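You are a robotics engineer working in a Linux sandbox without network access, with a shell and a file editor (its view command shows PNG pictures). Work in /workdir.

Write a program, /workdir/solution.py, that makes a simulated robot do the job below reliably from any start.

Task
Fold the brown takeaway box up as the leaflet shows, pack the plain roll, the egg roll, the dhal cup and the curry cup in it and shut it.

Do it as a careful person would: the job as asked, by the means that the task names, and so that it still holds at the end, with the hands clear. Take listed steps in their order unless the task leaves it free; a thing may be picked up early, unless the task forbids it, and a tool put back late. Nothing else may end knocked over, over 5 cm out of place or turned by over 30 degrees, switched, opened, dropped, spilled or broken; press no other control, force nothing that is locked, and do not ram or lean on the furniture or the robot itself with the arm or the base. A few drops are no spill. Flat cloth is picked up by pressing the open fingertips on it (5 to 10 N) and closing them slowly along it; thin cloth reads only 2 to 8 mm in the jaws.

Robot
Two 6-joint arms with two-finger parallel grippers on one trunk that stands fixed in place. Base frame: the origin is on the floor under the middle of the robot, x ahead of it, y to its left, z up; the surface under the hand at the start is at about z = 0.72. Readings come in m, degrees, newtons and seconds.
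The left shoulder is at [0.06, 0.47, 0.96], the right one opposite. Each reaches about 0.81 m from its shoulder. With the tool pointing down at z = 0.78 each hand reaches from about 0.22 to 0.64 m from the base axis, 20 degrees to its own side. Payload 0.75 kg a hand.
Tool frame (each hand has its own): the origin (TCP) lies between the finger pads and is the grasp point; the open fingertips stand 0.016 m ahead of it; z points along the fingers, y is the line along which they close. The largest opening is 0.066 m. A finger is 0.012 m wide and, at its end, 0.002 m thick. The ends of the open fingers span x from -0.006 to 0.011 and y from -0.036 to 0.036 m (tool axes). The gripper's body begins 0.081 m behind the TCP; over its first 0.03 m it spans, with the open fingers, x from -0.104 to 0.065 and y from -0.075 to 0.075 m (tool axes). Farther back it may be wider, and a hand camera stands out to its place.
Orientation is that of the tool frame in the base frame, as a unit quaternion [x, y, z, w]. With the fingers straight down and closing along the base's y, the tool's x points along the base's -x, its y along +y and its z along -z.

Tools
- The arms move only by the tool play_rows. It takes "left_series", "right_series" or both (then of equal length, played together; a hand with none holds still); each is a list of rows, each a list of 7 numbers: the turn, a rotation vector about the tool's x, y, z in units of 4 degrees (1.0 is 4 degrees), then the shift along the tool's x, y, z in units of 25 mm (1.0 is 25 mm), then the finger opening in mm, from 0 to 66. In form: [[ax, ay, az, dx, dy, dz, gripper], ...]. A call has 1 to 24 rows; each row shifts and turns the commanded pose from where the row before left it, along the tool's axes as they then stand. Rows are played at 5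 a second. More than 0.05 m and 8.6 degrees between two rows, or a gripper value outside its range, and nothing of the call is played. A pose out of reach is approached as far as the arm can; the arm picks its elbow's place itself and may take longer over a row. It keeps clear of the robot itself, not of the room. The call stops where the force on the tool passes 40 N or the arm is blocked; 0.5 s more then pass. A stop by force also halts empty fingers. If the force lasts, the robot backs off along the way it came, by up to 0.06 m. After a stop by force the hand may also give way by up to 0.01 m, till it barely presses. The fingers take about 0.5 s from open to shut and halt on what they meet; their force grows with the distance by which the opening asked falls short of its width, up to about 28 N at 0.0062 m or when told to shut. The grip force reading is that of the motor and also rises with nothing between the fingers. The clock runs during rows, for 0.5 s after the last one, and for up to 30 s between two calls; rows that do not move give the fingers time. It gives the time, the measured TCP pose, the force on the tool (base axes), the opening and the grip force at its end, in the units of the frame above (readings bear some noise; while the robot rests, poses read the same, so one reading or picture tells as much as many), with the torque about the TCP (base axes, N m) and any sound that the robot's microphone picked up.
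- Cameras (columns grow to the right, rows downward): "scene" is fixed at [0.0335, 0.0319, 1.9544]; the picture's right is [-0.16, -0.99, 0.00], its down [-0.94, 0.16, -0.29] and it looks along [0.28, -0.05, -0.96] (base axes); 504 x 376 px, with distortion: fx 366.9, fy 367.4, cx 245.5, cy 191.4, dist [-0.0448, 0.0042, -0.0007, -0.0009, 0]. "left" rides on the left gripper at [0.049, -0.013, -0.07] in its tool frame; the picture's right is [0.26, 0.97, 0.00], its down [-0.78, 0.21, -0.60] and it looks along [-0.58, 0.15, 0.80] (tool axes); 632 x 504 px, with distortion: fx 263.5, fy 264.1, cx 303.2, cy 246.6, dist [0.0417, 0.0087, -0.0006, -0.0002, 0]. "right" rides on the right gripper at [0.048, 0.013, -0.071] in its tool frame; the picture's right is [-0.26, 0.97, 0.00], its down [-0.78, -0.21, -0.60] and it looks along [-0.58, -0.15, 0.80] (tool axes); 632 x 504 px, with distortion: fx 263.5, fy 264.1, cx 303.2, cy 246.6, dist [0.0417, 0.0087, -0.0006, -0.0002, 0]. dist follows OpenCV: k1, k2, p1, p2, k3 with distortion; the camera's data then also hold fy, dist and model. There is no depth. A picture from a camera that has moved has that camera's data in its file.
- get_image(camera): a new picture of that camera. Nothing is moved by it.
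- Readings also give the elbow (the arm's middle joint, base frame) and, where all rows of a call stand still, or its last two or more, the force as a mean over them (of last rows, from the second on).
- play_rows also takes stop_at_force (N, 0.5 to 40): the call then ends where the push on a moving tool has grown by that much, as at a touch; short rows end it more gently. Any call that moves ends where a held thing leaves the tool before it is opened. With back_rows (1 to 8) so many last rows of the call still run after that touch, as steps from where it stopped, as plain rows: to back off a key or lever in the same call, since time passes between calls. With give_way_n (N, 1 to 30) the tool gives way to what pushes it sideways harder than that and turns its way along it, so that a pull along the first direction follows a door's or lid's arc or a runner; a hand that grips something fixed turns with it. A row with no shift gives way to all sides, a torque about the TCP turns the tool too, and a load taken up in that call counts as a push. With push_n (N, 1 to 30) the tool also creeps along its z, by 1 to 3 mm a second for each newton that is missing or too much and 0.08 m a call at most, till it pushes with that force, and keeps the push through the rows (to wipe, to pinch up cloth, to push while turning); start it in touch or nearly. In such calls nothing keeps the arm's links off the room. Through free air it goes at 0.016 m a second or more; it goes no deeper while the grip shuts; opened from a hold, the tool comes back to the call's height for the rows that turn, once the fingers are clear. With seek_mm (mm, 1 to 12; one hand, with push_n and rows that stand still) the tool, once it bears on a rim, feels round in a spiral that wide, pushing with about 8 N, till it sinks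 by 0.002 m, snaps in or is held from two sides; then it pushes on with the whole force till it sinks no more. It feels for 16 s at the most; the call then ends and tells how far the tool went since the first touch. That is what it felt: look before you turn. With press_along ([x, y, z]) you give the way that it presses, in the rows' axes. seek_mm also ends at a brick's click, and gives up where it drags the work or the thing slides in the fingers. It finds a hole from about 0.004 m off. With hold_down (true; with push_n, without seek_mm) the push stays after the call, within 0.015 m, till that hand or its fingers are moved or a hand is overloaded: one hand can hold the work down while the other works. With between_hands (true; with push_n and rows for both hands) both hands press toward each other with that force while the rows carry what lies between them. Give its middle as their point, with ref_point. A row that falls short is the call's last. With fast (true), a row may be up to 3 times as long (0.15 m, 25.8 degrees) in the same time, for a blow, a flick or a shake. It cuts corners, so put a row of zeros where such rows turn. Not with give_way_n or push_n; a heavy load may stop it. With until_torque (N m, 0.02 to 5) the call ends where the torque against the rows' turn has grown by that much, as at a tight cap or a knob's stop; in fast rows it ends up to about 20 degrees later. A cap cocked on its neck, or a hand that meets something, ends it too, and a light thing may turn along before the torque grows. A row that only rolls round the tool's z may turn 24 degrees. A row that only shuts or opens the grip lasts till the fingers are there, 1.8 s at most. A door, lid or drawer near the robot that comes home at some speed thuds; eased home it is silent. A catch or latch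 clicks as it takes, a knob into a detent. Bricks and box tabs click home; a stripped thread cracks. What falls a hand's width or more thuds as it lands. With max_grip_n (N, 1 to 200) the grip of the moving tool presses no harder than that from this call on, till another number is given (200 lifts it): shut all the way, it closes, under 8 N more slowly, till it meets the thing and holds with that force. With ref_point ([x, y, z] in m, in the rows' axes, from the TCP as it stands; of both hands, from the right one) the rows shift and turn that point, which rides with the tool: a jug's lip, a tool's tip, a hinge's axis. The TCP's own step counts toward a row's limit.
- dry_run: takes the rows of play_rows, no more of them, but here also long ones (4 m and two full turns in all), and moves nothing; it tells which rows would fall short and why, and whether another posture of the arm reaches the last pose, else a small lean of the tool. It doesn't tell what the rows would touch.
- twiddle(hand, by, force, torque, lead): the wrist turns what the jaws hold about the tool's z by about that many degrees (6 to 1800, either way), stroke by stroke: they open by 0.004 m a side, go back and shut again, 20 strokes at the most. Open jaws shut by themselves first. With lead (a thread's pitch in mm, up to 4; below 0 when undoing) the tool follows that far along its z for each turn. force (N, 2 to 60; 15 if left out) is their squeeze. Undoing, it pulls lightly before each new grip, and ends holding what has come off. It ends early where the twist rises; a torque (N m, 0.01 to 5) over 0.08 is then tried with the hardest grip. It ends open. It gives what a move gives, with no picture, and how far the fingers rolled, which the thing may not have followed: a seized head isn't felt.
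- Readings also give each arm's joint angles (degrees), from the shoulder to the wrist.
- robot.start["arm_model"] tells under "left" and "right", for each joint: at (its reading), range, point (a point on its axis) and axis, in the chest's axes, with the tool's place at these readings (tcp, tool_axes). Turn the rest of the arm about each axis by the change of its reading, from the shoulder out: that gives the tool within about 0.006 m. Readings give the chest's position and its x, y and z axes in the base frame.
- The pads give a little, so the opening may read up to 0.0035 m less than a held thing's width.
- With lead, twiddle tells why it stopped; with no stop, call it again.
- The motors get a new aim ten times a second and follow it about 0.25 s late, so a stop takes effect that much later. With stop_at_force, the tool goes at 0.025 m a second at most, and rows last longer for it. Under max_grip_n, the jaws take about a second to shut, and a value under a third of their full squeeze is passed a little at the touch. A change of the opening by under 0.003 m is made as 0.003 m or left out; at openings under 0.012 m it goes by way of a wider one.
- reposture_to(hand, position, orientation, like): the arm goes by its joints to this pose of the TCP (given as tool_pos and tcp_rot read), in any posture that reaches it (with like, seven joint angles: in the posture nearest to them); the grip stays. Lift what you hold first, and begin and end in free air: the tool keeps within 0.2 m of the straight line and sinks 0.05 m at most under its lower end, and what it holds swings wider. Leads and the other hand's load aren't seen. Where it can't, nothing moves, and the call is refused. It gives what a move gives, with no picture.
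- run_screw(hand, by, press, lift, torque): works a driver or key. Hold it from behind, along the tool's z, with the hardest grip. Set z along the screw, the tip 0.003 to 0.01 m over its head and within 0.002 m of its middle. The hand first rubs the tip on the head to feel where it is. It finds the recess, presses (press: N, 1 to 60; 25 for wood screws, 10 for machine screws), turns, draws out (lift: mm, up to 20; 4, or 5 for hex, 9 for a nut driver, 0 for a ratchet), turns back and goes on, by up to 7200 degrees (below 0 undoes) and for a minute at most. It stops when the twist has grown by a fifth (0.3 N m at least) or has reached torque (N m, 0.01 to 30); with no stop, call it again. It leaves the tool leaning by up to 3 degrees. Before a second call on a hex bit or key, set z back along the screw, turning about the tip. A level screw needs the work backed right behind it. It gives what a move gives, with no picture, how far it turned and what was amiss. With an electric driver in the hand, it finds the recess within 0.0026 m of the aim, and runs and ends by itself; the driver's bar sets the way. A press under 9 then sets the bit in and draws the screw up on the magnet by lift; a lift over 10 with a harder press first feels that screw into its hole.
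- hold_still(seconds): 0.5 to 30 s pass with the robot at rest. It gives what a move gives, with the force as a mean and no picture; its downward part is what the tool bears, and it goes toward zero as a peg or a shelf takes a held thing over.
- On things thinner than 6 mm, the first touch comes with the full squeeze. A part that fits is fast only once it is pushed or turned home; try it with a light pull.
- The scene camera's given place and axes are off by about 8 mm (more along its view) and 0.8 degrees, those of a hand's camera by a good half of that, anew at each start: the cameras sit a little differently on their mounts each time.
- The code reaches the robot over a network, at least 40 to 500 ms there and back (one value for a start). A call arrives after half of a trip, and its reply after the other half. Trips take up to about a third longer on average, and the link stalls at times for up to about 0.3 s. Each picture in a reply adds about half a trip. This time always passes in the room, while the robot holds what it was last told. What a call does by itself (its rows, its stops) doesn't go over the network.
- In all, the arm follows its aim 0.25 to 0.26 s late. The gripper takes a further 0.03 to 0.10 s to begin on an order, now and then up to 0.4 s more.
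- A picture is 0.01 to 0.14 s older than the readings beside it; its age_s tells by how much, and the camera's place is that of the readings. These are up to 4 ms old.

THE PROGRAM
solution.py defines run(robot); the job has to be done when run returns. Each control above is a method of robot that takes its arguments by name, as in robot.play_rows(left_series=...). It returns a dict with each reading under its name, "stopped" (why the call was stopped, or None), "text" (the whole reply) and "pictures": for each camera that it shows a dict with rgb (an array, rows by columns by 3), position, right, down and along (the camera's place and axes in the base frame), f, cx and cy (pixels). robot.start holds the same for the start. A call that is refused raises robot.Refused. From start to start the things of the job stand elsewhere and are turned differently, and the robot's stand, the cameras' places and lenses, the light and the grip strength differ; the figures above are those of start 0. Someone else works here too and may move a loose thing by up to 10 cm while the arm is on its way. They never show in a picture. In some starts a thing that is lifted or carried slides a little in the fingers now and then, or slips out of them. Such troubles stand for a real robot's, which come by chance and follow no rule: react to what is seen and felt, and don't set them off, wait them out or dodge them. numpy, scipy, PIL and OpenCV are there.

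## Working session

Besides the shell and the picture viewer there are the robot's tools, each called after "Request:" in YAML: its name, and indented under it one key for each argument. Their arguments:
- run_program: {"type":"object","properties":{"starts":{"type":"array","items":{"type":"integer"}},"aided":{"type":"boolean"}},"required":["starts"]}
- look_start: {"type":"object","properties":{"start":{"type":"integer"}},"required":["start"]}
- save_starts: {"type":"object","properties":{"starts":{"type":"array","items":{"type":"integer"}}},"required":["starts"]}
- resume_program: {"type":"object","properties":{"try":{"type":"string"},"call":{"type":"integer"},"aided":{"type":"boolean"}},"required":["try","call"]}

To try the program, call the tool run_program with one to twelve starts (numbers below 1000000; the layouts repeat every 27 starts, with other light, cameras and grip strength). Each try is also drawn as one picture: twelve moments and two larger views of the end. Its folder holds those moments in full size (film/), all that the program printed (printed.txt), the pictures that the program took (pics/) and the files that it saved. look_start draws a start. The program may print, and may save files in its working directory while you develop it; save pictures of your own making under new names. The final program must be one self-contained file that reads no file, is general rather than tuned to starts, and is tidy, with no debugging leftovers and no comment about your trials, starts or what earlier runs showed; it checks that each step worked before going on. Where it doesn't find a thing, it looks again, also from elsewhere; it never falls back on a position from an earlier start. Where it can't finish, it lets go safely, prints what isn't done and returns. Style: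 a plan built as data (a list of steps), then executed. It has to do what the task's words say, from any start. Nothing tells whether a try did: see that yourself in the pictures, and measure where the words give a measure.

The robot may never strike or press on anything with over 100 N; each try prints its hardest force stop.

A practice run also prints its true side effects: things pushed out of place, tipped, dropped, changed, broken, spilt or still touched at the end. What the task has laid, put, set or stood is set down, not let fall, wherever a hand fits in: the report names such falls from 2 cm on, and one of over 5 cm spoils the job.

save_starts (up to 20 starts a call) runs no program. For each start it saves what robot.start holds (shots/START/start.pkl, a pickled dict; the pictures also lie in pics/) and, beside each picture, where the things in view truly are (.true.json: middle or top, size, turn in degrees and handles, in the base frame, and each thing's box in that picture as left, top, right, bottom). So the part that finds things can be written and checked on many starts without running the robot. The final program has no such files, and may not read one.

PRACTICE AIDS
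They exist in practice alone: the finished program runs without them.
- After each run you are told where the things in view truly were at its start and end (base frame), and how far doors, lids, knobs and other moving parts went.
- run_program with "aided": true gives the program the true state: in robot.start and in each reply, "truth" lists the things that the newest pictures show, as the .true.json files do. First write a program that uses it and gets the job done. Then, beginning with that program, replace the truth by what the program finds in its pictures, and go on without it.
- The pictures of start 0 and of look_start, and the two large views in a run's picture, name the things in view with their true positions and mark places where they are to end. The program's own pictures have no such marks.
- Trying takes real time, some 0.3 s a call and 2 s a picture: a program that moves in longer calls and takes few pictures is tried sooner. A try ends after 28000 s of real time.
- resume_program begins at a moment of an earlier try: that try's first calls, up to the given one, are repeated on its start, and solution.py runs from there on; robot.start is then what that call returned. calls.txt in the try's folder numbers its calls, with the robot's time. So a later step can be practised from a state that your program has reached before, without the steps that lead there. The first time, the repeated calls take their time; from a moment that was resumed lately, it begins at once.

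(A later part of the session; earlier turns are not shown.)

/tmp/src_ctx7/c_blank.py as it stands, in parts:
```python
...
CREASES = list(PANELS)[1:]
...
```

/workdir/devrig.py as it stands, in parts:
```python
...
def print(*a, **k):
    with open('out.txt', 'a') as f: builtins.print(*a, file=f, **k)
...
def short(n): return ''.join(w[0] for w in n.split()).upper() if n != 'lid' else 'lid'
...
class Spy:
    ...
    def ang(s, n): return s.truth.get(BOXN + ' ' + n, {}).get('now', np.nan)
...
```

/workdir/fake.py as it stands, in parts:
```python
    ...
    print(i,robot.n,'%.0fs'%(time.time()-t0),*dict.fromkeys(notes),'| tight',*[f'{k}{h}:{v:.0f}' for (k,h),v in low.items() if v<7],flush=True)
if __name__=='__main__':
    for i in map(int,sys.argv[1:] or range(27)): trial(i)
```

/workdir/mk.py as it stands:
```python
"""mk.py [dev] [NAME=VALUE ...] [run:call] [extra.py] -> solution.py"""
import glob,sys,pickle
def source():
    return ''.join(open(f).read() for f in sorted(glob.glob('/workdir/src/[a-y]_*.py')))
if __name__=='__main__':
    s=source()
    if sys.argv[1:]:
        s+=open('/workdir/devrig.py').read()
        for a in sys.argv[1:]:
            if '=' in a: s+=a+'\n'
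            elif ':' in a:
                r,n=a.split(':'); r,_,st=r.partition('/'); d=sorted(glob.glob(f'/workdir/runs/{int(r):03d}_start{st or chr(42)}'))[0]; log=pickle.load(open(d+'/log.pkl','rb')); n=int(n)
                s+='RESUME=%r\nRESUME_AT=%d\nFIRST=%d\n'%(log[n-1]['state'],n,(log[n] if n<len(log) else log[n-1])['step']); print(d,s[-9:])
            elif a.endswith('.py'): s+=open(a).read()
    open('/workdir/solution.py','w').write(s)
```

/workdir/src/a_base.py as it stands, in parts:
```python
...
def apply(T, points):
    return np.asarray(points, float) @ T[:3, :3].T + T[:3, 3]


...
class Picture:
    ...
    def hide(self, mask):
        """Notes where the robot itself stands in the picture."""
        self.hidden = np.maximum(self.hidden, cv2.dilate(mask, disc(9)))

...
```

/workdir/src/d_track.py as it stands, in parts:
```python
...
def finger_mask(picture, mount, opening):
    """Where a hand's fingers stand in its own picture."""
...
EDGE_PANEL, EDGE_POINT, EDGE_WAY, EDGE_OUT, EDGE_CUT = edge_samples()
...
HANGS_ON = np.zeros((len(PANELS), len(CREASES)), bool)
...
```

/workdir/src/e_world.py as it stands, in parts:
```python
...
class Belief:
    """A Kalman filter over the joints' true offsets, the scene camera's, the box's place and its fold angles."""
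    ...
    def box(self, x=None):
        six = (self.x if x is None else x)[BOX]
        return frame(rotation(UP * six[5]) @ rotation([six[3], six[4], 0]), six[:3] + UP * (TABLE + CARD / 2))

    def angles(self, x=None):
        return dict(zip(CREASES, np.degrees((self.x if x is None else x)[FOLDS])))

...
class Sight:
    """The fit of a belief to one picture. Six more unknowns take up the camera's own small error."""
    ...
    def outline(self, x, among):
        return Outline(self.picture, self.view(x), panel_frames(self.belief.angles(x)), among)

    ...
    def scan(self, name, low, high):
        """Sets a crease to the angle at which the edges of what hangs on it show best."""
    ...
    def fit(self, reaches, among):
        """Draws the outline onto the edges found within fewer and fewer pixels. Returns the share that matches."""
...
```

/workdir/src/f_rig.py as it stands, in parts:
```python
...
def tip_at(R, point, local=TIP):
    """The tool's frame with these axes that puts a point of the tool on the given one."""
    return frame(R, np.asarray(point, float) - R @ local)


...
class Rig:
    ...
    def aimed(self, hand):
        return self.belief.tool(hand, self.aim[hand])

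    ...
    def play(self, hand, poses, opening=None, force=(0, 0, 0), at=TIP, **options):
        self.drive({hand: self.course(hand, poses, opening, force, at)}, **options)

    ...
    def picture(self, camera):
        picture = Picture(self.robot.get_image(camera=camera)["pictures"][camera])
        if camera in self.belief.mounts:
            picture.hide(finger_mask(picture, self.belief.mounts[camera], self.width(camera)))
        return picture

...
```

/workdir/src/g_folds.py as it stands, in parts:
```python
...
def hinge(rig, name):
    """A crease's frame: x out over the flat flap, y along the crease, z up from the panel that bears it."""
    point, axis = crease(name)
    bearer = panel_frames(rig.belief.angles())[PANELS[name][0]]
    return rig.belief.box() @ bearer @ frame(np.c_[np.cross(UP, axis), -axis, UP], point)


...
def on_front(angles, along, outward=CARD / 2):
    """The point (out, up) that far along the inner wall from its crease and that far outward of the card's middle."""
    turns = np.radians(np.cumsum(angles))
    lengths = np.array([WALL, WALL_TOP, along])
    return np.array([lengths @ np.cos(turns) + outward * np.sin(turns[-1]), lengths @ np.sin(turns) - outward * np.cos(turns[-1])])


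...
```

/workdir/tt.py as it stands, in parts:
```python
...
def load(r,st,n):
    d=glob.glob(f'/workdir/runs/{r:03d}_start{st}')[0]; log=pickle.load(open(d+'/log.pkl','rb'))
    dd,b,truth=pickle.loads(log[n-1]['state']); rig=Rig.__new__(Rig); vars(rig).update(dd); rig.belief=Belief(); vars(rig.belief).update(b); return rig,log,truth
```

Request:
run_program:
  starts: [17,0,13]
  aided: true

```text
start 17: the program ran to its end; ended at 401 s after 184 calls; force stops 3, the hardest at 43 N; side effects: order box left front ear is still touched; order box does not stay where it was left; picture: runs/072_start17/film.png
truly, at the start (base frame, m): brown takeaway box middle [0.417, 0.207, 0.721], turned -3.0 degrees; plain roll middle [0.489, -0.044, 0.733], turned -88.0 degrees; brown takeaway box inside top [0.417, 0.209, 0.723], turned -3.0 degrees; egg roll middle [0.553, -0.154, 0.733], turned -91.0 degrees; dhal cup middle [0.33, -0.102, 0.734], turned 67.0 degrees; curry cup middle [0.422, -0.109, 0.734], turned -92.0 degrees; brown takeaway box front wall middle [0.413, 0.099, 0.721], turned to -0.0 degrees (shut 90.0, open 0.0); brown takeaway box wall top middle [0.411, 0.069, 0.721], turned to -0.0 degrees (shut 90.0, open 0.0); brown takeaway box left side middle [0.294, 0.213, 0.721], turned to -0.0 degrees (shut 90.0, open 0.0); brown takeaway box left front ear middle [0.29, 0.105, 0.721], turned to -0.0 degrees (shut 90.0, open 0.0); brown takeaway box inner wall middle [0.41, 0.04, 0.721], turned to -0.0 degrees (shut 90.0, open 0.0); brown takeaway box back wall middle [0.422, 0.316, 0.721], turned to -0.0 degrees (shut 90.0, open 0.0); brown takeaway box right side middle [0.54, 0.202, 0.721], turned to 0.0 degrees (shut 90.0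, open 0.0); brown takeaway box right front ear middle [0.536, 0.095, 0.721], turned to -0.0 degrees (shut 90.0, open 0.0); brown takeaway box left back ear middle [0.299, 0.32, 0.721], turned to 0.0 degrees (shut 90.0, open 0.0); brown takeaway box right back ear middle [0.545, 0.31, 0.721], turned to 0.0 degrees (shut 90.0, open 0.0)
truly, at the end (base frame, m): brown takeaway box middle [0.427, 0.25, 0.747], turned 1.0 degrees; plain roll middle [0.489, -0.044, 0.733], turned -88.0 degrees; brown takeaway box inside top [0.427, 0.251, 0.749], turned 1.0 degrees; egg roll middle [0.553, -0.154, 0.733], turned -91.0 degrees; dhal cup middle [0.33, -0.102, 0.734], turned 67.0 degrees; curry cup middle [0.422, -0.109, 0.734], turned -92.0 degrees; brown takeaway box left front ear middle [0.321, 0.143, 0.744], turned to -39.4 degrees (shut 90.0, open 0.0); brown takeaway box front wall middle [0.428, 0.146, 0.721], turned to 18.2 degrees (shut 90.0, open 0.0); brown takeaway box left side middle [0.337, 0.241, 0.771], turned to 104.8 degrees (shut 90.0, open 0.0); brown takeaway box wall top middle [0.429, 0.116, 0.722], turned to 0.0 degrees (shut 90.0, open 0.0); brown takeaway box inner wall middle [0.429, 0.086, 0.722], turned to -0.0 degrees (shut 90.0, open 0.0); brown takeaway box right front ear middle [0.504, 0.164, 0.754], turned to 86.0 degrees (shut 90.0, open 0.0); brown takeaway box right side middle [0.531, 0.243, 0.771], turned to 74.4 degrees (shut 90.0, open 0.0); brown takeaway box back wall middle [0.426, 0.353, 0.78], turned to -1.7 degrees (shut 90.0, open 0.0); brown takeaway box right back ear middle [0.537, 0.345, 0.802], turned to -16.3 degrees (shut 90.0, open 0.0); brown takeaway box left lid wing middle [0.312, 0.454, 0.808], turned to 0.1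 degrees (shut 90.0, open 0.0)
truly, parts that move: brown takeaway box front wall turns from 90 (shut) to 0 (open) degrees: -0 at the start, -0 to 18.2 on the way, 18.2 at the end; brown takeaway box wall top turns from 90 (shut) to 0 (open) degrees: -0 at the start, -0 to -0 on the way, 0 at the end; brown takeaway box left side turns from 90 (shut) to 0 (open) degrees: -0 at the start, -0 to 161 on the way, 104.8 at the end; brown takeaway box left front ear turns from 90 (shut) to 0 (open) degrees: -0 at the start, -78.6 to 0.1 on the way, -39.4 at the end; brown takeaway box inner wall turns from 90 (shut) to 0 (open) degrees: -0 at the start, -0 to -0 on the way, -0 at the end; brown takeaway box back wall turns from 90 (shut) to 0 (open) degrees: -0 at the start, -1.7 to 0.1 on the way, -1.7 at the end; brown takeaway box right side turns from 90 (shut) to 0 (open) degrees: 0 at the start, 0 to 152.5 on the way, 74.4 at the end; brown takeaway box right front ear turns from 90 (shut) to 0 (open) degrees: -0 at the start, -50 to 145.6 on the way, 86 at the end

start 0: the program ran to its end; ended at 173 s after 69 calls; force stops 0; side effects: none; picture: runs/072_start0/film.png
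truly, at the start (base frame, m): brown takeaway box middle [0.371, 0.312, 0.721], turned 9.0 degrees; plain roll middle [0.619, 0.075, 0.733], turned 6.0 degrees; brown takeaway box inside top [0.371, 0.314, 0.723], turned 9.0 degrees; egg roll middle [0.47, -0.033, 0.733], turned -77.0 degrees; dhal cup middle [0.456, 0.054, 0.734], turned -112.0 degrees; curry cup middle [0.315, 0.034, 0.734], turned -126.0 degrees; brown takeaway box back wall middle [0.354, 0.419, 0.721], turned to -0.0 degrees (shut 90.0, open 0.0); brown takeaway box right back ear middle [0.476, 0.438, 0.721], turned to 0.0 degrees (shut 90.0, open 0.0); brown takeaway box right side middle [0.493, 0.332, 0.721], turned to 0.0 degrees (shut 90.0, open 0.0); brown takeaway box left back ear middle [0.233, 0.399, 0.721], turned to 0.0 degrees (shut 90.0, open 0.0); brown takeaway box left side middle [0.25, 0.293, 0.721], turned to -0.0 degrees (shut 90.0, open 0.0); brown takeaway box lid middle [0.338, 0.521, 0.721], turned to -0.0 degrees (shut 90.0, open 0.0); brown takeaway box front wall middle [0.388, 0.205, 0.721], turned to -0.0 degrees (shut 90.0, open 0.0); brown takeaway box right lid wing middle [0.448, 0.542, 0.721], turned to 0.0 degrees (shut 90.0, open 0.0); brown takeaway box wall top middle [0.393, 0.176, 0.721], turned to -0.0 degrees (shut 90.0, open 0.0); brown takeaway box right front ear middle [0.51, 0.226, 0.721], turned to -0.0 degrees (shut 90.0, open 0.0)
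truly, at the end (base frame, m): brown takeaway box middle [0.333, 0.304, 0.722], turned 12.0 degrees; plain roll middle [0.619, 0.075, 0.733], turned 6.0 degrees; brown takeaway box inside top [0.333, 0.306, 0.723], turned 12.0 degrees; egg roll middle [0.47, -0.033, 0.733], turned -77.0 degrees; dhal cup middle [0.456, 0.054, 0.734], turned -112.0 degrees; curry cup middle [0.315, 0.034, 0.734], turned -126.0 degrees; brown takeaway box right side middle [0.431, 0.325, 0.748], turned to 82.2 degrees (shut 90.0, open 0.0); brown takeaway box right front ear middle [0.453, 0.219, 0.748], turned to 0.2 degrees (shut 90.0, open 0.0); brown takeaway box right back ear middle [0.409, 0.43, 0.748], turned to 0.3 degrees (shut 90.0, open 0.0); brown takeaway box front wall middle [0.356, 0.198, 0.722], turned to 0.0 degrees (shut 90.0, open 0.0); brown takeaway box back wall middle [0.311, 0.41, 0.722], turned to 0.0 degrees (shut 90.0, open 0.0); brown takeaway box wall top middle [0.362, 0.169, 0.722], turned to 0.1 degrees (shut 90.0, open 0.0); brown takeaway box inner wall middle [0.368, 0.14, 0.722], turned to 0.0 degrees (shut 90.0, open 0.0); brown takeaway box right lid wing middle [0.399, 0.537, 0.722], turned to 0.0 degrees (shut 90.0, open 0.0); brown takeaway box left side middle [0.213, 0.279, 0.722], turned to 0.0 degrees (shut 90.0, open 0.0); brown takeaway box lid middle [0.29, 0.511, 0.722], turned to -0.0 degrees (shut 90.0, open 0.0)
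truly, parts that move: brown takeaway box back wall turns from 90 (shut) to 0 (open) degrees: -0 at the start, -0 to 0.1 on the way, 0 at the end; brown takeaway box right back ear turns from 90 (shut) to 0 (open) degrees: 0 at the start, -10 to 0.3 on the way, 0.3 at the end; brown takeaway box right side turns from 90 (shut) to 0 (open) degrees: 0 at the start, 0 to 139.5 on the way, 82.2 at the end; brown takeaway box left back ear turns from 90 (shut) to 0 (open) degrees: 0 at the start, 0 to 0 on the way, 0 at the end; brown takeaway box left side turns from 90 (shut) to 0 (open) degrees: -0 at the start, -0 to -0 on the way, 0 at the end; brown takeaway box lid turns from 90 (shut) to 0 (open) degrees: -0 at the start, -0.1 to -0 on the way, -0 at the end; brown takeaway box front wall turns from 90 (shut) to 0 (open) degrees: -0 at the start, -0 to 0.3 on the way, 0 at the end; brown takeaway box right lid wing turns from 90 (shut) to 0 (open) degrees: 0 at the start, 0 to 0 on the way, 0 at the end

start 13: the program ran to its end; ended at 307 s after 129 calls; force stops 0; side effects: none; picture: runs/072_start13/film.png
truly, at the start (base frame, m): brown takeaway box middle [0.49, 0.261, 0.721], turned -5.0 degrees; plain roll middle [0.568, 0.015, 0.733], turned -95.0 degrees; brown takeaway box inside top [0.49, 0.262, 0.723], turned -5.0 degrees; egg roll middle [0.619, -0.104, 0.733], turned -90.0 degrees; dhal cup middle [0.407, 0.043, 0.734], turned 21.0 degrees; curry cup middle [0.463, -0.063, 0.734], turned 141.0 degrees; brown takeaway box inner wall middle [0.475, 0.094, 0.721], turned to -0.0 degrees (shut 90.0, open 0.0); brown takeaway box left side middle [0.367, 0.272, 0.721], turned to 0.0 degrees (shut 90.0, open 0.0);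 brown takeaway box wall top middle [0.477, 0.123, 0.721], turned to -0.0 degrees (shut 90.0, open 0.0); brown takeaway box left front ear middle [0.358, 0.164, 0.721], turned to -0.0 degrees (shut 90.0, open 0.0); brown takeaway box left back ear middle [0.377, 0.379, 0.721], turned to 0.0 degrees (shut 90.0, open 0.0); folded orange t-shirt middle [0.569, -0.322, 0.749], turned -89.0 degrees; brown takeaway box front wall middle [0.48, 0.153, 0.721], turned to -0.0 degrees (shut 90.0, open 0.0); folded orange t-shirt middle [0.576, -0.319, 0.729], turned -91.0 degrees; brown takeaway box back wall middle [0.499, 0.369, 0.721], turned to -0.0 degrees (shut 90.0, open 0.0); brown takeaway box right front ear middle [0.603, 0.143, 0.721], turned to -0.0 degrees (shut 90.0, open 0.0)
truly, at the end (base frame, m): brown takeaway box middle [0.407, 0.261, 0.722], turned 4.0 degrees; plain roll middle [0.568, 0.015, 0.733], turned -95.0 degrees; brown takeaway box inside top [0.407, 0.263, 0.723], turned 4.0 degrees; egg roll middle [0.619, -0.104, 0.733], turned -90.0 degrees; dhal cup middle [0.408, 0.039, 0.734], turned 19.0 degrees; curry cup middle [0.463, -0.063, 0.734], turned 141.0 degrees; brown takeaway box left side middle [0.31, 0.255, 0.748], turned to 89.1 degrees (shut 90.0, open 0.0); brown takeaway box left back ear middle [0.288, 0.357, 0.748], turned to -32.2 degrees (shut 90.0, open 0.0); brown takeaway box left front ear middle [0.302, 0.151, 0.748], turned to -32.1 degrees (shut 90.0, open 0.0); brown takeaway box back wall middle [0.4, 0.37, 0.722], turned to 0.0 degrees (shut 90.0, open 0.0); brown takeaway box front wall middle [0.414, 0.153, 0.722], turned to 0.0 degrees (shut 90.0, open 0.0); brown takeaway box wall top middle [0.416, 0.124, 0.722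], turned to 0.0 degrees (shut 90.0, open 0.0); brown takeaway box right side middle [0.507, 0.268, 0.748], turned to 82.6 degrees (shut 90.0, open 0.0); brown takeaway box inner wall middle [0.418, 0.094, 0.722], turned to 0.0 degrees (shut 90.0, open 0.0); brown takeaway box right back ear middle [0.499, 0.375, 0.748], turned to 0.2 degrees (shut 90.0, open 0.0); brown takeaway box right front ear middle [0.514, 0.161, 0.748], turned to 0.1 degrees (shut 90.0, open 0.0)
truly, parts that move: brown takeaway box inner wall turns from 90 (shut) to 0 (open) degrees: -0 at the start, -0 to -0 on the way, 0 at the end; brown takeaway box left side turns from 90 (shut) to 0 (open) degrees: 0 at the start, 0 to 155.2 on the way, 89.1 at the end; brown takeaway box wall top turns from 90 (shut) to 0 (open) degrees: -0 at the start, -0 to -0 on the way, 0 at the end; brown takeaway box left front ear turns from 90 (shut) to 0 (open) degrees: -0 at the start, -60.1 to -0 on the way, -32.1 at the end; brown takeaway box left back ear turns from 90 (shut) to 0 (open) degrees: 0 at the start, -60 to 0 on the way, -32.2 at the end; brown takeaway box front wall turns from 90 (shut) to 0 (open) degrees: -0 at the start, -0 to 0.3 on the way, 0 at the end; brown takeaway box back wall turns from 90 (shut) to 0 (open) degrees: -0 at the start, -0.3 to 0.1 on the way, 0 at the end; brown takeaway box right front ear turns from 90 (shut) to 0 (open) degrees: -0 at the start, -11.6 to 0.2 on the way, 0.1 at the end
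```

```bash
cd /workdir && python3 sm.py 72
```

```text
072_start0 0@0 1@27 2@67 [#69 l BAD] [#69 l BAD] 
   !! Trouble: the box does not show as it should 
   end (after #69, 239s) RS=82 LS=0 RFE=0 LFE=0 RBE=0 LBE=0 FW=0 WT=0 IW=0 BW=0 lid=-0 RLW=0 LLW=0 LF=-0
072_start13 0@0 1@27 2@77 3@84 4@126 5@126 [#129 l BAD] [#129 l BAD] 
   !! Trouble: the box does not show as it should 
   end (after #129, 456s) RS=83 LS=89 RFE=0 LFE=-32 RBE=0 LBE=-32 FW=0 WT=0 IW=0 BW=0 lid=-0 RLW=0 LLW=0 LF=0
072_start17 0@0 1@23 2@71 3@78 4@78 [#116 stopped (left hand): the force on the tool passed its limit at 43 N (] [#129 stopped in row 8 (left hand): the force on the tool passed its limit ] 5@140 6@147 7@179 [#184 stopped in row 3 (left hand): the force on the tool passed its limit ] 
   !! Stopped: a move was stopped: stopped in row 3 (left hand): the force on the tool passed its limit at 40 N (the readings are from after the stop); the commanded pose is now the measured o 
   end (after #184, 608s) RS=74 LS=105 RFE=86 LFE=-39 RBE=-16 LBE=-43 FW=18 WT=0 IW=-0 BW=-2 lid=0 RLW=0 LLW=0 LF=0
```

```bash
cd /workdir && python3 sm.py 72/0 c58-70 'touch_down|leave'; python3 sm.py 72/13 c58-130 'touch_down|leave|work<stroke'
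```

```text
#58 work<draw l 107,6,3 e-1,1,0 F-6,3,9 w34.1/2 | box=345,303,13 RS=65
#60 LOOK l m0.92 at 343,309,13 err -2,6,0.2 RS=65(65)
#63 work<draw l 67,6,10 e2,1,1 F7,-4,19 w17.6/5 | box=337,304,12 RBE=-8 RFE=-8 RS=139
#64 draw | RBE=-10
#65 work<draw l 81,8,2 e-2,3,0 F-5,3,9 w49.3/0 | box=333,304,12 RBE=0 RFE=0 RS=82
#67 LOOK l m0.82 at 350,312,12 err 17,8,-0.0 RS=102(82) RFE=3(0) RBE=1(0)
== 2 set the blank square (after #67, 235s)
#68 travel<bring_box l 86,0,82 e-1,0,0 F2,-1,1 w41.1/0 |
#69 LOOK l m0.34 BAD at 350,313,12 err 17,9,-0.1 RS=102(82) RFE=4(0)
#69 LOOK l m0.34 BAD at 350,313,12 err 17,9,-0.1 RS=102(82) RFE=4(0)
!! <run_path>.Trouble: the box does not show as it should
== end (after #69, 239s) RS=82 LS=0 RFE=0 LFE=0 RBE=0 LBE=0 FW=0 WT=0 IW=0 BW=0 lid=-0 RLW=0 LLW=0 LF=-0

#58 work<draw l -108,-2,3 e0,2,0 F6,-1,-1 w33.3/1 | box=495,261,-5 LS=69
#60 LOOK l m0.93 at 497,267,-5 err 2,6,0.2 LS=68(69)
#63 work<draw l -69,-2,11 e0,0,0 F4,0,4 w20.8/3 | LBE=-22 LFE=-22 LS=143 >> row 16 : the held thing left the tool
#64 work<draw l -70,-2,12 e0,0,0 F-8,2,5 w19.3/1 | LBE=-13 LFE=-13 LS=139 >> row 1 : the held thing left the tool
#65 work<draw l -67,-2,10 e-4,3,0 F-11,1,32 w20.6/6 | LBE=-20 LFE=-20 LS=144
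#66 draw | LBE=-28 LFE=-28
#67 work<draw l -82,-2,2 e-1,2,-1 F5,0,3 w52.0/0 | box=499,260,-6 LBE=-12 LFE=-12 LS=86
#69 LOOK l m0.90 at 501,266,-5 err 2,6,0.9 LS=84(85) LFE=-14(-12) LBE=-13(-12)
#72 work<draw l -62,-2,10 e0,0,0 F4,0,4 w19.3/3 | LBE=-54 LFE=-54 LS=153 >> row 16 : the held thing left the tool
#73 work<draw l -61,-1,9 e-3,3,-1 F-6,-2,28 w18.4/0 |
#74 draw | LBE=-60 LFE=-60 LS=155
#75 work<draw l -80,-2,3 e-2,3,-1 F6,-1,3 w54.1/1 | LBE=-32 LFE=-32 LS=92
#77 LOOK l m0.97 at 502,266,-5 err 2,6,0.8 LS=91(92) LFE=-34(-32) LBE=-32(-32)
== 2 set the blank square (after #77, 260s)
#78 travel<bring_box l -97,1,80 e0,0,0 F2,0,3 w39.0/0 |
#79 LOOK l m0.96 at 503,266,-5 err 3,6,0.8
#80 bring_box l -97,2,33 e0,0,0 F1,-2,2 w36.0/0 |
#81 bring_box l -96,-1,32 e1,-1,0 F-4,3,1 w1.8/33 | box=502,258,-5
#82 bring_box l -93,-1,34 e3,-1,3 F4,-3,-4 w1.8/33 | box=447,266,0 LS=89
#83 bring_box l -95,0,88 e1,0,2 F0,1,-3 w65.8/0 |
#84 LOOK l m0.95 at 450,271,0 err 3,5,0.2
== 3 fold the right side up (after #84, 275s)
#85 travel l 83,-5,112 e-2,2,0 F-9,4,-1 w65.8/0 |
#86 travel l 120,6,77 e0,0,0 F1,-1,2 w65.8/0 |
#87 LOOK l m0.81 at 449,271,0 err 2,5,0.2
#95 LOOK l m0.81 at 441,268,2 err 2,5,0.6 RS=2(3)
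#103 LOOK l m1.00 at 431,265,4 err 1,6,0.0 RS=25(26)
#111 LOOK l m1.00 at 430,265,4 err 1,6,0.3 RS=49(49)
#114 work<draw l 92,4,4 e-1,0,0 F6,-3,8 w3.3/3 | box=425,259,5 RS=113
#115 draw |
#116 work<draw l 105,5,2 e-3,0,0 F-9,5,14 w33.8/2 | box=422,259,5 RS=64
#118 LOOK l m0.98 at 423,268,6 err 1,9,0.6 RS=64(64)
#121 work<draw l 70,6,11 e0,0,0 F1,0,3 w15.9/2 | box=414,261,4 RBE=-4 RFE=-4 RS=136 >> row 15 : the held thing left the tool
#122 work<draw l 68,5,10 e2,0,1 F10,-4,19 w16.8/5 | RBE=-6 RFE=-6 RS=138
#123 draw | RBE=-12 RFE=-12 RS=140
#124 work<draw l 80,6,2 e-4,1,0 F-6,3,15 w48.3/1 | box=407,261,4 RBE=0 RFE=0 RS=83
#126 LOOK l m0.92 at 425,269,4 err 18,8,0.3 RS=101(83) RFE=3(0) RBE=1(0)
== 4 fold the left side up (after #126, 447s)
== 5 set the blank square (after #126, 447s)
#127 travel<bring_box l -58,-9,111 e-3,0,1 F6,-4,-2 w39.1/0 |
#128 travel<bring_box l -101,0,82 e-1,0,0 F2,0,2 w39.1/0 |
#129 LOOK l m0.39 BAD at 425,270,4 err 18,9,0.3 RS=101(83) LS=85(89) LBE=-44(-32)
#129 LOOK l m0.36 BAD at 425,269,4 err 18,8,0.3 RS=101(83) LS=73(89) LBE=-39(-32)
!! <run_path>.Trouble: the box does not show as it should
== end (after #129, 456s) RS=83 LS=89 RFE=0 LFE=-32 RBE=0 LBE=-32 FW=0 WT=0 IW=0 BW=0 lid=-0 RLW=0 LLW=0 LF=0
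```

```bash
cd /workdir && cat tt.py; cat src/d_track.py | sed -n 1,148p
```

```text
import mk,numpy as np,pickle,glob
g={}; exec(mk.source(),g); globals().update(g)
def load(r,st,n):
    d=glob.glob(f'/workdir/runs/{r:03d}_start{st}')[0]; log=pickle.load(open(d+'/log.pkl','rb'))
    dd,b,truth=pickle.loads(log[n-1]['state']); rig=Rig.__new__(Rig); vars(rig).update(dd); rig.belief=Belief(); vars(rig.belief).update(b); return rig,log,truth


# ---------------------------------------------------------------- the fingers in a hand's own picture

TIP = np.array([0.0038, 0.0, 0.016])  # middle of the fingertips' ends in the tool's frame
MOUNT_DOUBT = np.r_[0.003, 0.003, 0.0055, np.radians([0.3, 0.3, 0.3])]


def finger_edges(opening):
    """Points on the fingers' outline as their own camera sees it, and the outline's direction there."""
    points, ways = [], []
    for side in (-1, 1):
        corners = np.array([(-0.0168, 0.004, -0.03), (-0.0012, -0.0001, 0.016), (0.0088, -0.0001, 0.016),
                            (0.0088, 0.0014, 0.016), (0.0137, 0.0117, -0.008)])
        corners[:, 1] = side * (corners[:, 1] + opening / 2)
        for a, b, shares in ((0, 1, np.linspace(0.05, 0.95, 14)), (1, 2, np.linspace(0.2, 0.8, 6)),
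                             (3, 4, np.linspace(0.1, 0.95, 10))):
            points += [corners[a] + (corners[b] - corners[a]) * share for share in shares]
            ways += [unit(corners[b] - corners[a]) * side] * len(shares)
    return np.array(points), np.array(ways)


def find_mount(picture, mount, opening):
    """The camera's true frame on the tool, from the open fingers, and the misfit in pixels."""
    points, ways = finger_edges(opening)
    six = np.zeros(6)

    def pixels(six, points=points):
        return picture.project(apply(inverse(mount @ nudge(six)), points))

    for reach in (40, 25, 10, 4, 3):
        at = pixels(six)
        across = unit(pixels(six, points + ways * 1e-4) - at)[:, ::-1] * (1, -1)
        steps = np.arange(-reach, reach + 0.1, 0.5)
        shade = sample(np.minimum(picture.grey, 100) if reach > 5 else picture.grey,
                       at[:, None] + across[:, None] * steps[:, None])
        offset, strength = peak(np.gradient(shade, axis=1), steps)
        found = at + across * offset[:, None]
        for _ in range(3):
            miss = ((pixels(six) - found) * across).sum(axis=1)
            J = np.stack([((pixels(six + step) - pixels(six)) * across).sum(axis=1) / 1e-6
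                          for step in np.eye(6) * 1e-6], axis=1)
            weight = (strength > 3) / (1 + (5 * miss / reach) ** 2) / (0.75 if reach < 5 else 12)
            six = six - np.linalg.solve(J.T @ (J * weight[:, None]) + np.diag(MOUNT_DOUBT ** -2),
                                        J.T @ (weight * miss) + six / MOUNT_DOUBT ** 2)
    return mount @ nudge(six), float(np.mean(np.minimum(np.abs(miss), 3)))


def finger_mask(picture, mount, opening):
    """Where a hand's fingers stand in its own picture."""
    mask = np.zeros(picture.grey.shape, np.uint8)
    for side in (-1, 1):
        corners = np.array([(-0.0012, 0, 0.016), (0.0088, 0, 0.016), (0.0088, 0.0014, 0.016), (0.0137, 0.0117, -0.008),
                            (0.016, 0.03, -0.03), (0.016, 0.035, -0.055), (-0.04, 0.004, -0.085), (-0.04, 0.06, -0.085)])
        corners[:, 1] = side * (corners[:, 1] + opening / 2)
        cv2.fillConvexPoly(mask, cv2.convexHull(picture.project(apply(inverse(mount), corners)).astype(np.int32)), 1)
    return mask


# ---------------------------------------------------------------- the box in a picture

def covers(name, points):
    """Which points of the flat blank lie on this panel."""
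    def within(loop):
        a, b = loop[:, None, :2], np.roll(loop, -1, axis=0)[:, None, :2]
        spans = (a[..., 1] > points[:, 1]) != (b[..., 1] > points[:, 1])
        rise = np.where(b[..., 1] == a[..., 1], 1, b[..., 1] - a[..., 1])
        cross = a[..., 0] + (points[:, 1] - a[..., 1]) * (b[..., 0] - a[..., 0]) / rise
        return (spans & (points[:, 0] < cross)).sum(axis=0) % 2 == 1
    on = within(OUTLINES[name])
    return on & ~within(SLOTS[0]) & ~within(SLOTS[1]) if name == "floor" else on


def edge_samples(spacing=0.005):
    """Points along the panels' edges: panel, place, direction of the edge, the way out of the card, and whether it is cut."""
    rows = []
    for index, name in enumerate(PANELS):
        for loop in [OUTLINES[name]] + (SLOTS if name == "floor" else []):
            for a, b in zip(loop, np.roll(loop, -1, axis=0)):
                length = np.linalg.norm(b - a)
                if length > 0.008:
                    way, count = (b - a) / length, int(round(length / spacing))
                    rows += [[index, *(a + (b - a) * share), *way, way[1], -way[0], 0.0] for share in (np.arange(count) + 0.5) / count]
    rows = np.array(rows)
    cut = ~np.any([covers(name, rows[:, 1:3] + rows[:, 7:9] * 0.0008) for name in PANELS], axis=0)
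    return rows[:, 0].astype(int), rows[:, 1:4], rows[:, 4:7], rows[:, 7:10], cut


EDGE_PANEL, EDGE_POINT, EDGE_WAY, EDGE_OUT, EDGE_CUT = edge_samples()
EDGE_FLUTED = EDGE_CUT & (np.abs(EDGE_WAY[:, 1]) > 0.7)  # cuts across the flutes show as dark, dashed lines
HANGS_ON = np.zeros((len(PANELS), len(CREASES)), bool)
for _k, _name in enumerate(CREASES):
    HANGS_ON[_k + 1] = HANGS_ON[list(PANELS).index(PANELS[_name][0])]
    HANGS_ON[_k + 1, _k] = True


def first_hit(frames, eye, rays):
    """For rays from the eye, in the box's frame: how many of their lengths away the card is."""
    depth = np.full(len(rays), np.inf)
    for name in PANELS:
        back = inverse(frames[name])
        origin, ways = apply(back, eye), rays @ back[:3, :3].T
        t = -origin[2] / np.where(np.abs(ways[:, 2]) < 1e-9, 1e-9, ways[:, 2])
        hit = (t > 0) & (t < depth) & covers(name, origin[:2] + ways[:, :2] * t[:, None])
        depth[hit] = t[hit]
    return depth


def posed(frames, panels, vectors, weight=1.0):
    """Points (or directions, with weight 0) of the flat blank, carried along with their panels."""
    F = np.array([frames[name] for name in PANELS])[panels]
    return np.einsum("nij,nj->ni", F[:, :3, :3], vectors) + weight * F[:, :3, 3]


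class Outline:
    """Where the edges of the box are to show in a picture: against the background, or as fluted cuts."""

    def __init__(self, picture, view, frames, among):
        index = np.flatnonzero(among)
        panel, eye = EDGE_PANEL[index], inverse(view)[:3, 3]
        middle = posed(frames, panel, EDGE_POINT[index])
        way, out = posed(frames, panel, EDGE_WAY[index], 0), posed(frames, panel, EDGE_OUT[index], 0)
        distance = np.linalg.norm(middle - eye, axis=1)
        aside = unit(np.cross(way, middle - eye))
        aside *= np.where((aside * out).sum(axis=1) < 0, -1, 1)[:, None]
        facing = (out * (eye - middle)).sum(axis=1) / distance
        fluted = EDGE_FLUTED[index] & (facing * CARD * picture.f[0] / distance > 1.8) & (out[:, 2] > 0.3)
        fluted &= first_hit(frames, eye, middle + out * 0.002 - eye) > 1
        face = np.sign((np.cross(out, way) * aside).sum(axis=1)) * ~fluted
        flat = EDGE_POINT[index] + UP * (face * CARD / 2)[:, None]
        points = posed(frames, panel, flat)
        clear = np.isinf(first_hit(frames, eye, points + aside * (distance * 0.006 + 0.0012 * ~EDGE_CUT[index])[:, None] - eye))
        at = picture.project(apply(view, points))
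        along = (picture.project(apply(view, points + way * 1e-4)) - at) * 10 + 1e-9  # pixels for a millimetre
        across = unit(along)[:, ::-1] * (1, -1)
        across *= np.sign(((picture.project(apply(view, points + aside * 1e-4)) - at) * across).sum(axis=1))[:, None]
        use = (fluted | clear) & (apply(view, points)[:, 2] > 0.03) & picture.inside(at, 4)
        use &= sample(picture.hidden, at[None])[0] < 0.01
        self.picture, self.index, self.flat, self.fluted = picture, index[use], flat[use], fluted[use]
        self.at, self.along, self.across = at[use], along[use], across[use]

    def evidence(self, steps):
        """How clearly each edge shows that many pixels outward of its place; 1 is clear."""
        picture, line = self.picture, self.at[:, None] + self.across[:, None] * steps[:, None]
        ridge = np.mean([sample(picture.flutes, line + self.along[:, None] * mm) for mm in (-3, -1.5, 0, 1.5, 3)], axis=0)
        step = sample(picture.warmth, line - self.across[:, None] * 1.5) - sample(picture.warmth, line + self.across[:, None] * 1.5)
        shown = (sample(picture.hidden, line) < 0.01) & picture.inside(line)
        return np.where(self.fluted[:, None], ridge / 0.25, step / 0.08) * shown
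```

```bash
cd /workdir && cat > ms.py <<'E'
"""multi-start experiment: ms.py run start call"""
from tt import *
import sys,copy,time
def trial(r,st,n,shifts,verbose=True):
    rig,log,truth=load(r,st,n); e=log[n-1]; before,moved,reach=e['fits'][0]; t=truth['brown takeaway box']
    pic=Picture(e['pic']); b=Belief(); vars(b).update(copy.deepcopy(before))
    if e['cam']!='scene': pic.hide(finger_mask(pic,b.mounts[e['cam']],e['r'][e['cam']+'_width']))
    for dx,dy in shifts:
        t0=time.time(); s=Sight(b,e['cam'],pic,e['q']); s.x[18]+=dx; s.x[19]+=dy
        unsure = HANGS_ON[EDGE_PANEL][:, [CREASES.index(name) for name in moved]].any(axis=1)
        m0=s.fit((30,20,10,5) if dx==dy==0 else (15,10,5),~unsure); x1=s.x.copy()
        for name,span in moved.items(): s.scan(name,*span)
        m=s.fit((10,6,3,3),EDGE_PANEL>=0); n_=len(s.outline(s.x,EDGE_PANEL>=0).index)
        print(dx,dy,'m0 %.2f n0 %d'%(m0,len(s.outline(s.x,~unsure).index)),np.round((b.box(x1)[:2,3]-t['centre'][:2])*1000),'m %.2f n %d'%(m,n_),np.round((b.box(s.x)[:2,3]-t['centre'][:2])*1000),{k:round(b.angles(s.x)[k]) for k in moved},'%.2fs'%(time.time()-t0))
if __name__=='__main__':
    trial(*map(int,sys.argv[1:4]),[(0,0),(-.012,0),(.012,0),(0,.012),(0,-.012)])
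E
python3 ms.py 72 0 67; python3 ms.py 72 13 126; python3 pics.py 72/0 1 1 67
```

```text
Traceback (most recent call last):
  File "/workdir/ms.py", line 16, in <module>
    trial(*map(int,sys.argv[1:4]),[(0,0),(-.012,0),(.012,0),(0,.012),(0,-.012)])
    ~~~~~^^^^^^^^^^^^^^^^^^^^^^^^^^^^^^^^^^^^^^^^^^^^^^^^^^^^^^^^^^^^^^^^^^^^^^^
  File "/workdir/ms.py", line 7, in trial
    if e['cam']!='scene': pic.hide(finger_mask(pic,b.mounts[e['cam']],e['r'][e['cam']+'_width']))
                                                                      ~~~~~~^^^^^^^^^^^^^^^^^^^
KeyError: 'left_width'
Traceback (most recent call last):
  File "/workdir/ms.py", line 16, in <module>
    trial(*map(int,sys.argv[1:4]),[(0,0),(-.012,0),(.012,0),(0,.012),(0,-.012)])
    ~~~~~^^^^^^^^^^^^^^^^^^^^^^^^^^^^^^^^^^^^^^^^^^^^^^^^^^^^^^^^^^^^^^^^^^^^^^^
  File "/workdir/ms.py", line 7, in trial
    if e['cam']!='scene': pic.hide(finger_mask(pic,b.mounts[e['cam']],e['r'][e['cam']+'_width']))
                                                                      ~~~~~~^^^^^^^^^^^^^^^^^^^
KeyError: 'left_width'
```

View /workdir/v/a.png

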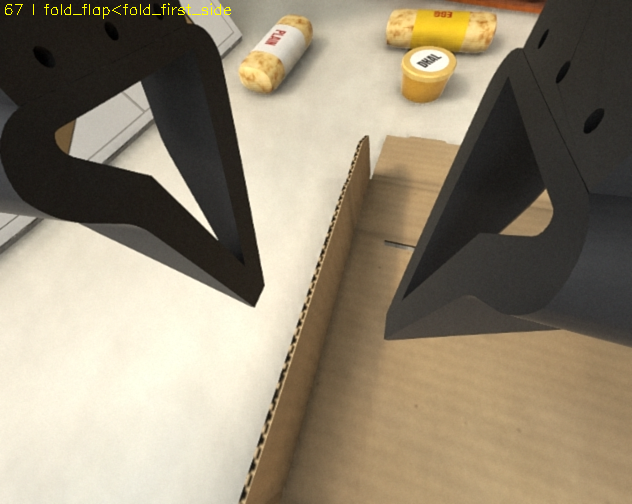

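```bash
cd /workdir && sed -i "s/e\['r'\]\[e\['cam'\]+'_width'\]/rig.width(e['cam'])/" ms.py; python3 ms.py 72 0 67; python3 ms.py 72 13 126; python3 ms.py 72 13 118;  python3 ms.py 72 13 69
```

```text
0 0 m0 0.68 n0 83 [13.  6.] m 0.82 n 190 [17.  8.] {'right side': 102, 'right front ear': 3, 'right back ear': 1} 0.66s
-0.012 0 m0 1.00 n0 27 [1. 6.] m 1.00 n 80 [-1.  5.] {'right side': 82, 'right front ear': 0, 'right back ear': 0} 0.64s
0.012 0 m0 0.68 n0 83 [13.  6.] m 0.82 n 190 [17.  8.] {'right side': 102, 'right front ear': 3, 'right back ear': 1} 0.62s
0 0.012 m0 0.68 n0 83 [13.  6.] m 0.82 n 190 [17.  8.] {'right side': 102, 'right front ear': 3, 'right back ear': 1} 0.65s
0 -0.012 m0 0.68 n0 83 [13.  6.] m 0.82 n 190 [17.  8.] {'right side': 102, 'right front ear': 3, 'right back ear': 1} 0.62s
0 0 m0 0.78 n0 80 [16.  6.] m 0.92 n 138 [18.  8.] {'right side': 101, 'right front ear': 3, 'right back ear': 1} 0.69s
-0.012 0 m0 1.00 n0 29 [4. 8.] m 1.00 n 82 [2. 7.] {'right side': 82, 'right front ear': 0, 'right back ear': 0} 0.63s
0.012 0 m0 0.78 n0 80 [16.  6.] m 0.91 n 138 [18.  8.] {'right side': 101, 'right front ear': 3, 'right back ear': 1} 0.67s
0 0.012 m0 0.78 n0 80 [16.  6.] m 0.92 n 138 [18.  8.] {'right side': 101, 'right front ear': 3, 'right back ear': 1} 0.65s
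0 -0.012 m0 0.78 n0 80 [16.  6.] m 0.91 n 138 [18.  8.] {'right side': 101, 'right front ear': 3, 'right back ear': 1} 0.68s
0 0 m0 1.00 n0 14 [ 4. 10.] m 0.98 n 64 [1. 9.] {'right side': 64} 0.34s
-0.012 0 m0 1.00 n0 14 [ 4. 10.] m 0.98 n 64 [1. 9.] {'right side': 64} 0.32s
0.012 0 m0 0.00 n0 14 [20.  6.] m 0.98 n 64 [1. 9.] {'right side': 64} 0.28s
0 0.012 m0 1.00 n0 14 [ 4. 10.] m 0.98 n 64 [1. 9.] {'right side': 64} 0.32s
0 -0.012 m0 1.00 n0 14 [ 4. 10.] m 0.98 n 64 [1. 9.] {'right side': 64} 0.32s
0 0 m0 0.95 n0 59 [1. 6.] m 0.90 n 122 [2. 6.] {'left side': 84, 'left front ear': -14, 'left back ear': -13} 0.67s
-0.012 0 m0 0.00 n0 95 [-14.   7.] m 0.69 n 157 [-14.   7.] {'left side': 102, 'left front ear': 2, 'left back ear': -2} 0.62s
0.012 0 m0 0.95 n0 59 [1. 6.] m 0.90 n 122 [2. 6.] {'left side': 84, 'left front ear': -14, 'left back ear': -13} 0.69s
0 0.012 m0 0.95 n0 59 [1. 6.] m 0.90 n 122 [2. 6.] {'left side': 84, 'left front ear': -14, 'left back ear': -13} 0.69s
0 -0.012 m0 0.95 n0 59 [1. 6.] m 0.90 n 122 [2. 6.] {'left side': 84, 'left front ear': -14, 'left back ear': -13} 0.68s
```

```bash
cd /workdir && cat > t20.py <<'E'

def test(rig):
    axes = rig.aimed("right")[:3, :3]
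    def sweeper(angles, outward=0.005, d=0.02):
        out, up = on_front(angles, d, outward)
        return tip_at(axes, apply(hinge(rig, "front wall"), (out, -0.06, up)))
    def sweep(path, normal):
        a = np.radians(np.sum(path, axis=1) - 14)
        force = normal * np.c_[-np.sin(a), np.cos(a)] @ hinge(rig, "front wall")[:3, [0, 2]].T
        rig.play("right", [sweeper(angles) for angles in path], 0, force)
    for T, f in ((6, 7), (8, 9), (12, 10), (16, 10), (22, 10), (30, 10), (38, 10), (46, 10), (55, 10), (65, 10)):
        sweep(np.array([(90, T, 6)] * 2), f)
        print('   ', {short(k): round(SPY.ang(k), 1) for k in ("front wall", "wall top", "inner wall", "right side", "left side", "right front ear", "left front ear")}, SPY.fresh and len(SPY.fresh))
        if T in (12, 30): rig.picture("right"); rig.picture("left")
E
python3 mk.py dev 71/17:268 t20.py
```

```text
/workdir/runs/071_start17 FIRST=13
```

Request:
resume_program:
  try: "071_start17"
  call: 268
  aided: true

```text
start 17: the program ran to its end; ended at 583 s after 14 calls; force stops 0; side effects: order box is still touched; order box inner is still touched; order box left side is still touched; picture: runs/073_start17/film.png
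truly, at the start (base frame, m): brown takeaway box middle [0.417, 0.207, 0.721], turned -3.0 degrees; plain roll middle [0.489, -0.044, 0.733], turned -88.0 degrees; brown takeaway box inside top [0.417, 0.209, 0.723], turned -3.0 degrees; egg roll middle [0.553, -0.154, 0.733], turned -91.0 degrees; dhal cup middle [0.33, -0.102, 0.734], turned 67.0 degrees; curry cup middle [0.422, -0.109, 0.734], turned -92.0 degrees; brown takeaway box front wall middle [0.413, 0.099, 0.721], turned to -0.0 degrees (shut 90.0, open 0.0); brown takeaway box wall top middle [0.411, 0.069, 0.721], turned to -0.0 degrees (shut 90.0, open 0.0); brown takeaway box left side middle [0.294, 0.213, 0.721], turned to -0.0 degrees (shut 90.0, open 0.0); brown takeaway box left front ear middle [0.29, 0.105, 0.721], turned to -0.0 degrees (shut 90.0, open 0.0); brown takeaway box inner wall middle [0.41, 0.04, 0.721], turned to -0.0 degrees (shut 90.0, open 0.0); brown takeaway box back wall middle [0.422, 0.316, 0.721], turned to -0.0 degrees (shut 90.0, open 0.0); brown takeaway box right side middle [0.54, 0.202, 0.721], turned to 0.0 degrees (shut 90.0, open 0.0); brown takeaway box right front ear middle [0.536, 0.095, 0.721], turned to -0.0 degrees (shut 90.0, open 0.0); brown takeaway box left back ear middle [0.299, 0.32, 0.721], turned to 0.0 degrees (shut 90.0, open 0.0); brown takeaway box right back ear middle [0.545, 0.31, 0.721], turned to 0.0 degrees (shut 90.0, open 0.0)
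truly, at the end (base frame, m): brown takeaway box middle [0.409, 0.208, 0.721], turned 1.0 degrees; plain roll middle [0.489, -0.044, 0.733], turned -88.0 degrees; brown takeaway box inside top [0.409, 0.21, 0.723], turned 1.0 degrees; egg roll middle [0.553, -0.154, 0.733], turned -91.0 degrees; dhal cup middle [0.33, -0.102, 0.734], turned 67.0 degrees; curry cup middle [0.422, -0.109, 0.734], turned -92.0 degrees; brown takeaway box left side middle [0.313, 0.206, 0.748], turned to 92.0 degrees (shut 90.0, open 0.0); brown takeaway box inner wall middle [0.41, 0.159, 0.783], turned to 12.9 degrees (shut 90.0, open 0.0); brown takeaway box left back ear middle [0.341, 0.286, 0.747], turned to 87.2 degrees (shut 90.0, open 0.0); brown takeaway box wall top middle [0.411, 0.13, 0.776], turned to 63.5 degrees (shut 90.0, open 0.0); brown takeaway box front wall middle [0.411, 0.127, 0.748], turned to 90.5 degrees (shut 90.0, open 0.0); brown takeaway box back wall middle [0.406, 0.317, 0.721], turned to 0.0 degrees (shut 90.0, open 0.0); brown takeaway box right back ear middle [0.478, 0.294, 0.752], turned to 77.9 degrees (shut 90.0, open 0.0); brown takeaway box right side middle [0.509, 0.211, 0.748], turned to 82.6 degrees (shut 90.0, open 0.0); brown takeaway box left lid wing middle [0.292, 0.42, 0.722], turned to 0.0 degrees (shut 90.0, open 0.0); brown takeaway box lid middle [0.404, 0.42, 0.722], turned to -0.0 degrees (shut 90.0, open 0.0)
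truly, parts that move: brown takeaway box front wall turns from 90 (shut) to 0 (open) degrees: -0 at the start, -0 to 90.6 on the way, 90.5 at the end; brown takeaway box wall top turns from 90 (shut) to 0 (open) degrees: -0 at the start, -0 to 63.5 on the way, 63.5 at the end; brown takeaway box left side turns from 90 (shut) to 0 (open) degrees: -0 at the start, -0 to 138.5 on the way, 92 at the end; brown takeaway box left front ear turns from 90 (shut) to 0 (open) degrees: -0 at the start, -8.1 to 144.4 on the way, 90.1 at the end; brown takeaway box inner wall turns from 90 (shut) to 0 (open) degrees: -0 at the start, -0 to 14.9 on the way, 12.9 at the end; brown takeaway box back wall turns from 90 (shut) to 0 (open) degrees: -0 at the start, -2 to 0.3 on the way, 0 at the end; brown takeaway box right side turns from 90 (shut) to 0 (open) degrees: 0 at the start, 0 to 136.8 on the way, 82.6 at the end; brown takeaway box right front ear turns from 90 (shut) to 0 (open) degrees: -0 at the start, -4.4 to 143.5 on the way, 103.8 at the end
```

```bash
cd /workdir && cat runs/073*/out.txt | cut -c1-180; python3 pics.py 73 2 0.8 272 273 277 278
```

```text
    {'FW': 90.5, 'WT': 11.4, 'IW': 9.0, 'RS': 77.6, 'LS': 92.0, 'RFE': 91.8, 'LFE': 90.0} 16
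#269 sweep r -65,-77,85 e-5,5,4 F-5,-11,3 w0.0/24 | box=409,208,1 FW=90 IW=9 LBE=87 LFE=90 LS=92 RBE=78 RFE=92 RS=78 WT=11 CC=422,-109,734,-92 DC=330,-102,734,67 ER=553,-154,733,-9
    {'FW': 90.5, 'WT': 13.4, 'IW': 10.9, 'RS': 77.6, 'LS': 92.0, 'RFE': 92.1, 'LFE': 90.0} 16
#270 sweep r -66,-74,86 e-6,6,5 F-6,-12,3 w0.0/23 | IW=11 WT=13
    {'FW': 90.6, 'WT': 15.0, 'IW': 12.1, 'RS': 77.6, 'LS': 92.0, 'RFE': 92.4, 'LFE': 90.1} 16
#271 sweep r -66,-72,86 e-6,6,5 F-5,-13,4 w0.0/23 |
    {'FW': 90.6, 'WT': 17.4, 'IW': 12.3, 'RS': 77.6, 'LS': 92.0, 'RFE': 92.8, 'LFE': 90.1} 16
#274 sweep r -66,-70,86 e-6,6,5 F-5,-13,4 w0.0/23 | WT=17
    {'FW': 90.6, 'WT': 21.3, 'IW': 12.5, 'RS': 77.4, 'LS': 92.0, 'RFE': 93.5, 'LFE': 90.1} 16
#275 sweep r -66,-68,84 e-6,6,4 F-3,-13,4 w0.0/24 | WT=21
    {'FW': 90.6, 'WT': 27.3, 'IW': 12.5, 'RS': 77.4, 'LS': 92.0, 'RFE': 94.5, 'LFE': 90.1} 16
#276 sweep r -66,-65,81 e-6,6,3 F-5,-11,6 w0.0/24 | RFE=94 WT=27
    {'FW': 90.6, 'WT': 33.2, 'IW': 12.5, 'RS': 77.5, 'LS': 92.0, 'RFE': 95.6, 'LFE': 90.1} 16
#279 sweep r -66,-62,80 e-6,5,3 F-5,-12,7 w0.0/24 | WT=33
    {'FW': 90.6, 'WT': 38.7, 'IW': 14.9, 'RS': 78.3, 'LS': 92.0, 'RFE': 97.1, 'LFE': 90.1} 16
#280 sweep r -66,-59,78 e-6,5,3 F-5,-12,10 w0.0/23 | IW=15 RFE=97 WT=39
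    {'FW': 90.5, 'WT': 52.1, 'IW': 13.0, 'RS': 79.9, 'LS': 92.0, 'RFE': 100.9, 'LFE': 90.1} 16
#281 sweep r -66,-56,74 e-6,5,3 F-3,-9,9 w0.0/24 | IW=13 RFE=101 RS=80 WT=52
    {'FW': 90.5, 'WT': 63.5, 'IW': 12.9, 'RS': 82.5, 'LS': 92.0, 'RFE': 103.8, 'LFE': 90.1} 16
#282 sweep r -66,-54,68 e-6,4,0 F-3,-8,10 w0.0/24 | RFE=104 RS=82 WT=64
== end (after #282, 24s) RS=82 LS=92 RFE=104 LFE=90 RBE=78 LBE=87 FW=90 WT=64 IW=13 BW=0 lid=-0 RLW=0 LLW=0 LF=-0
```

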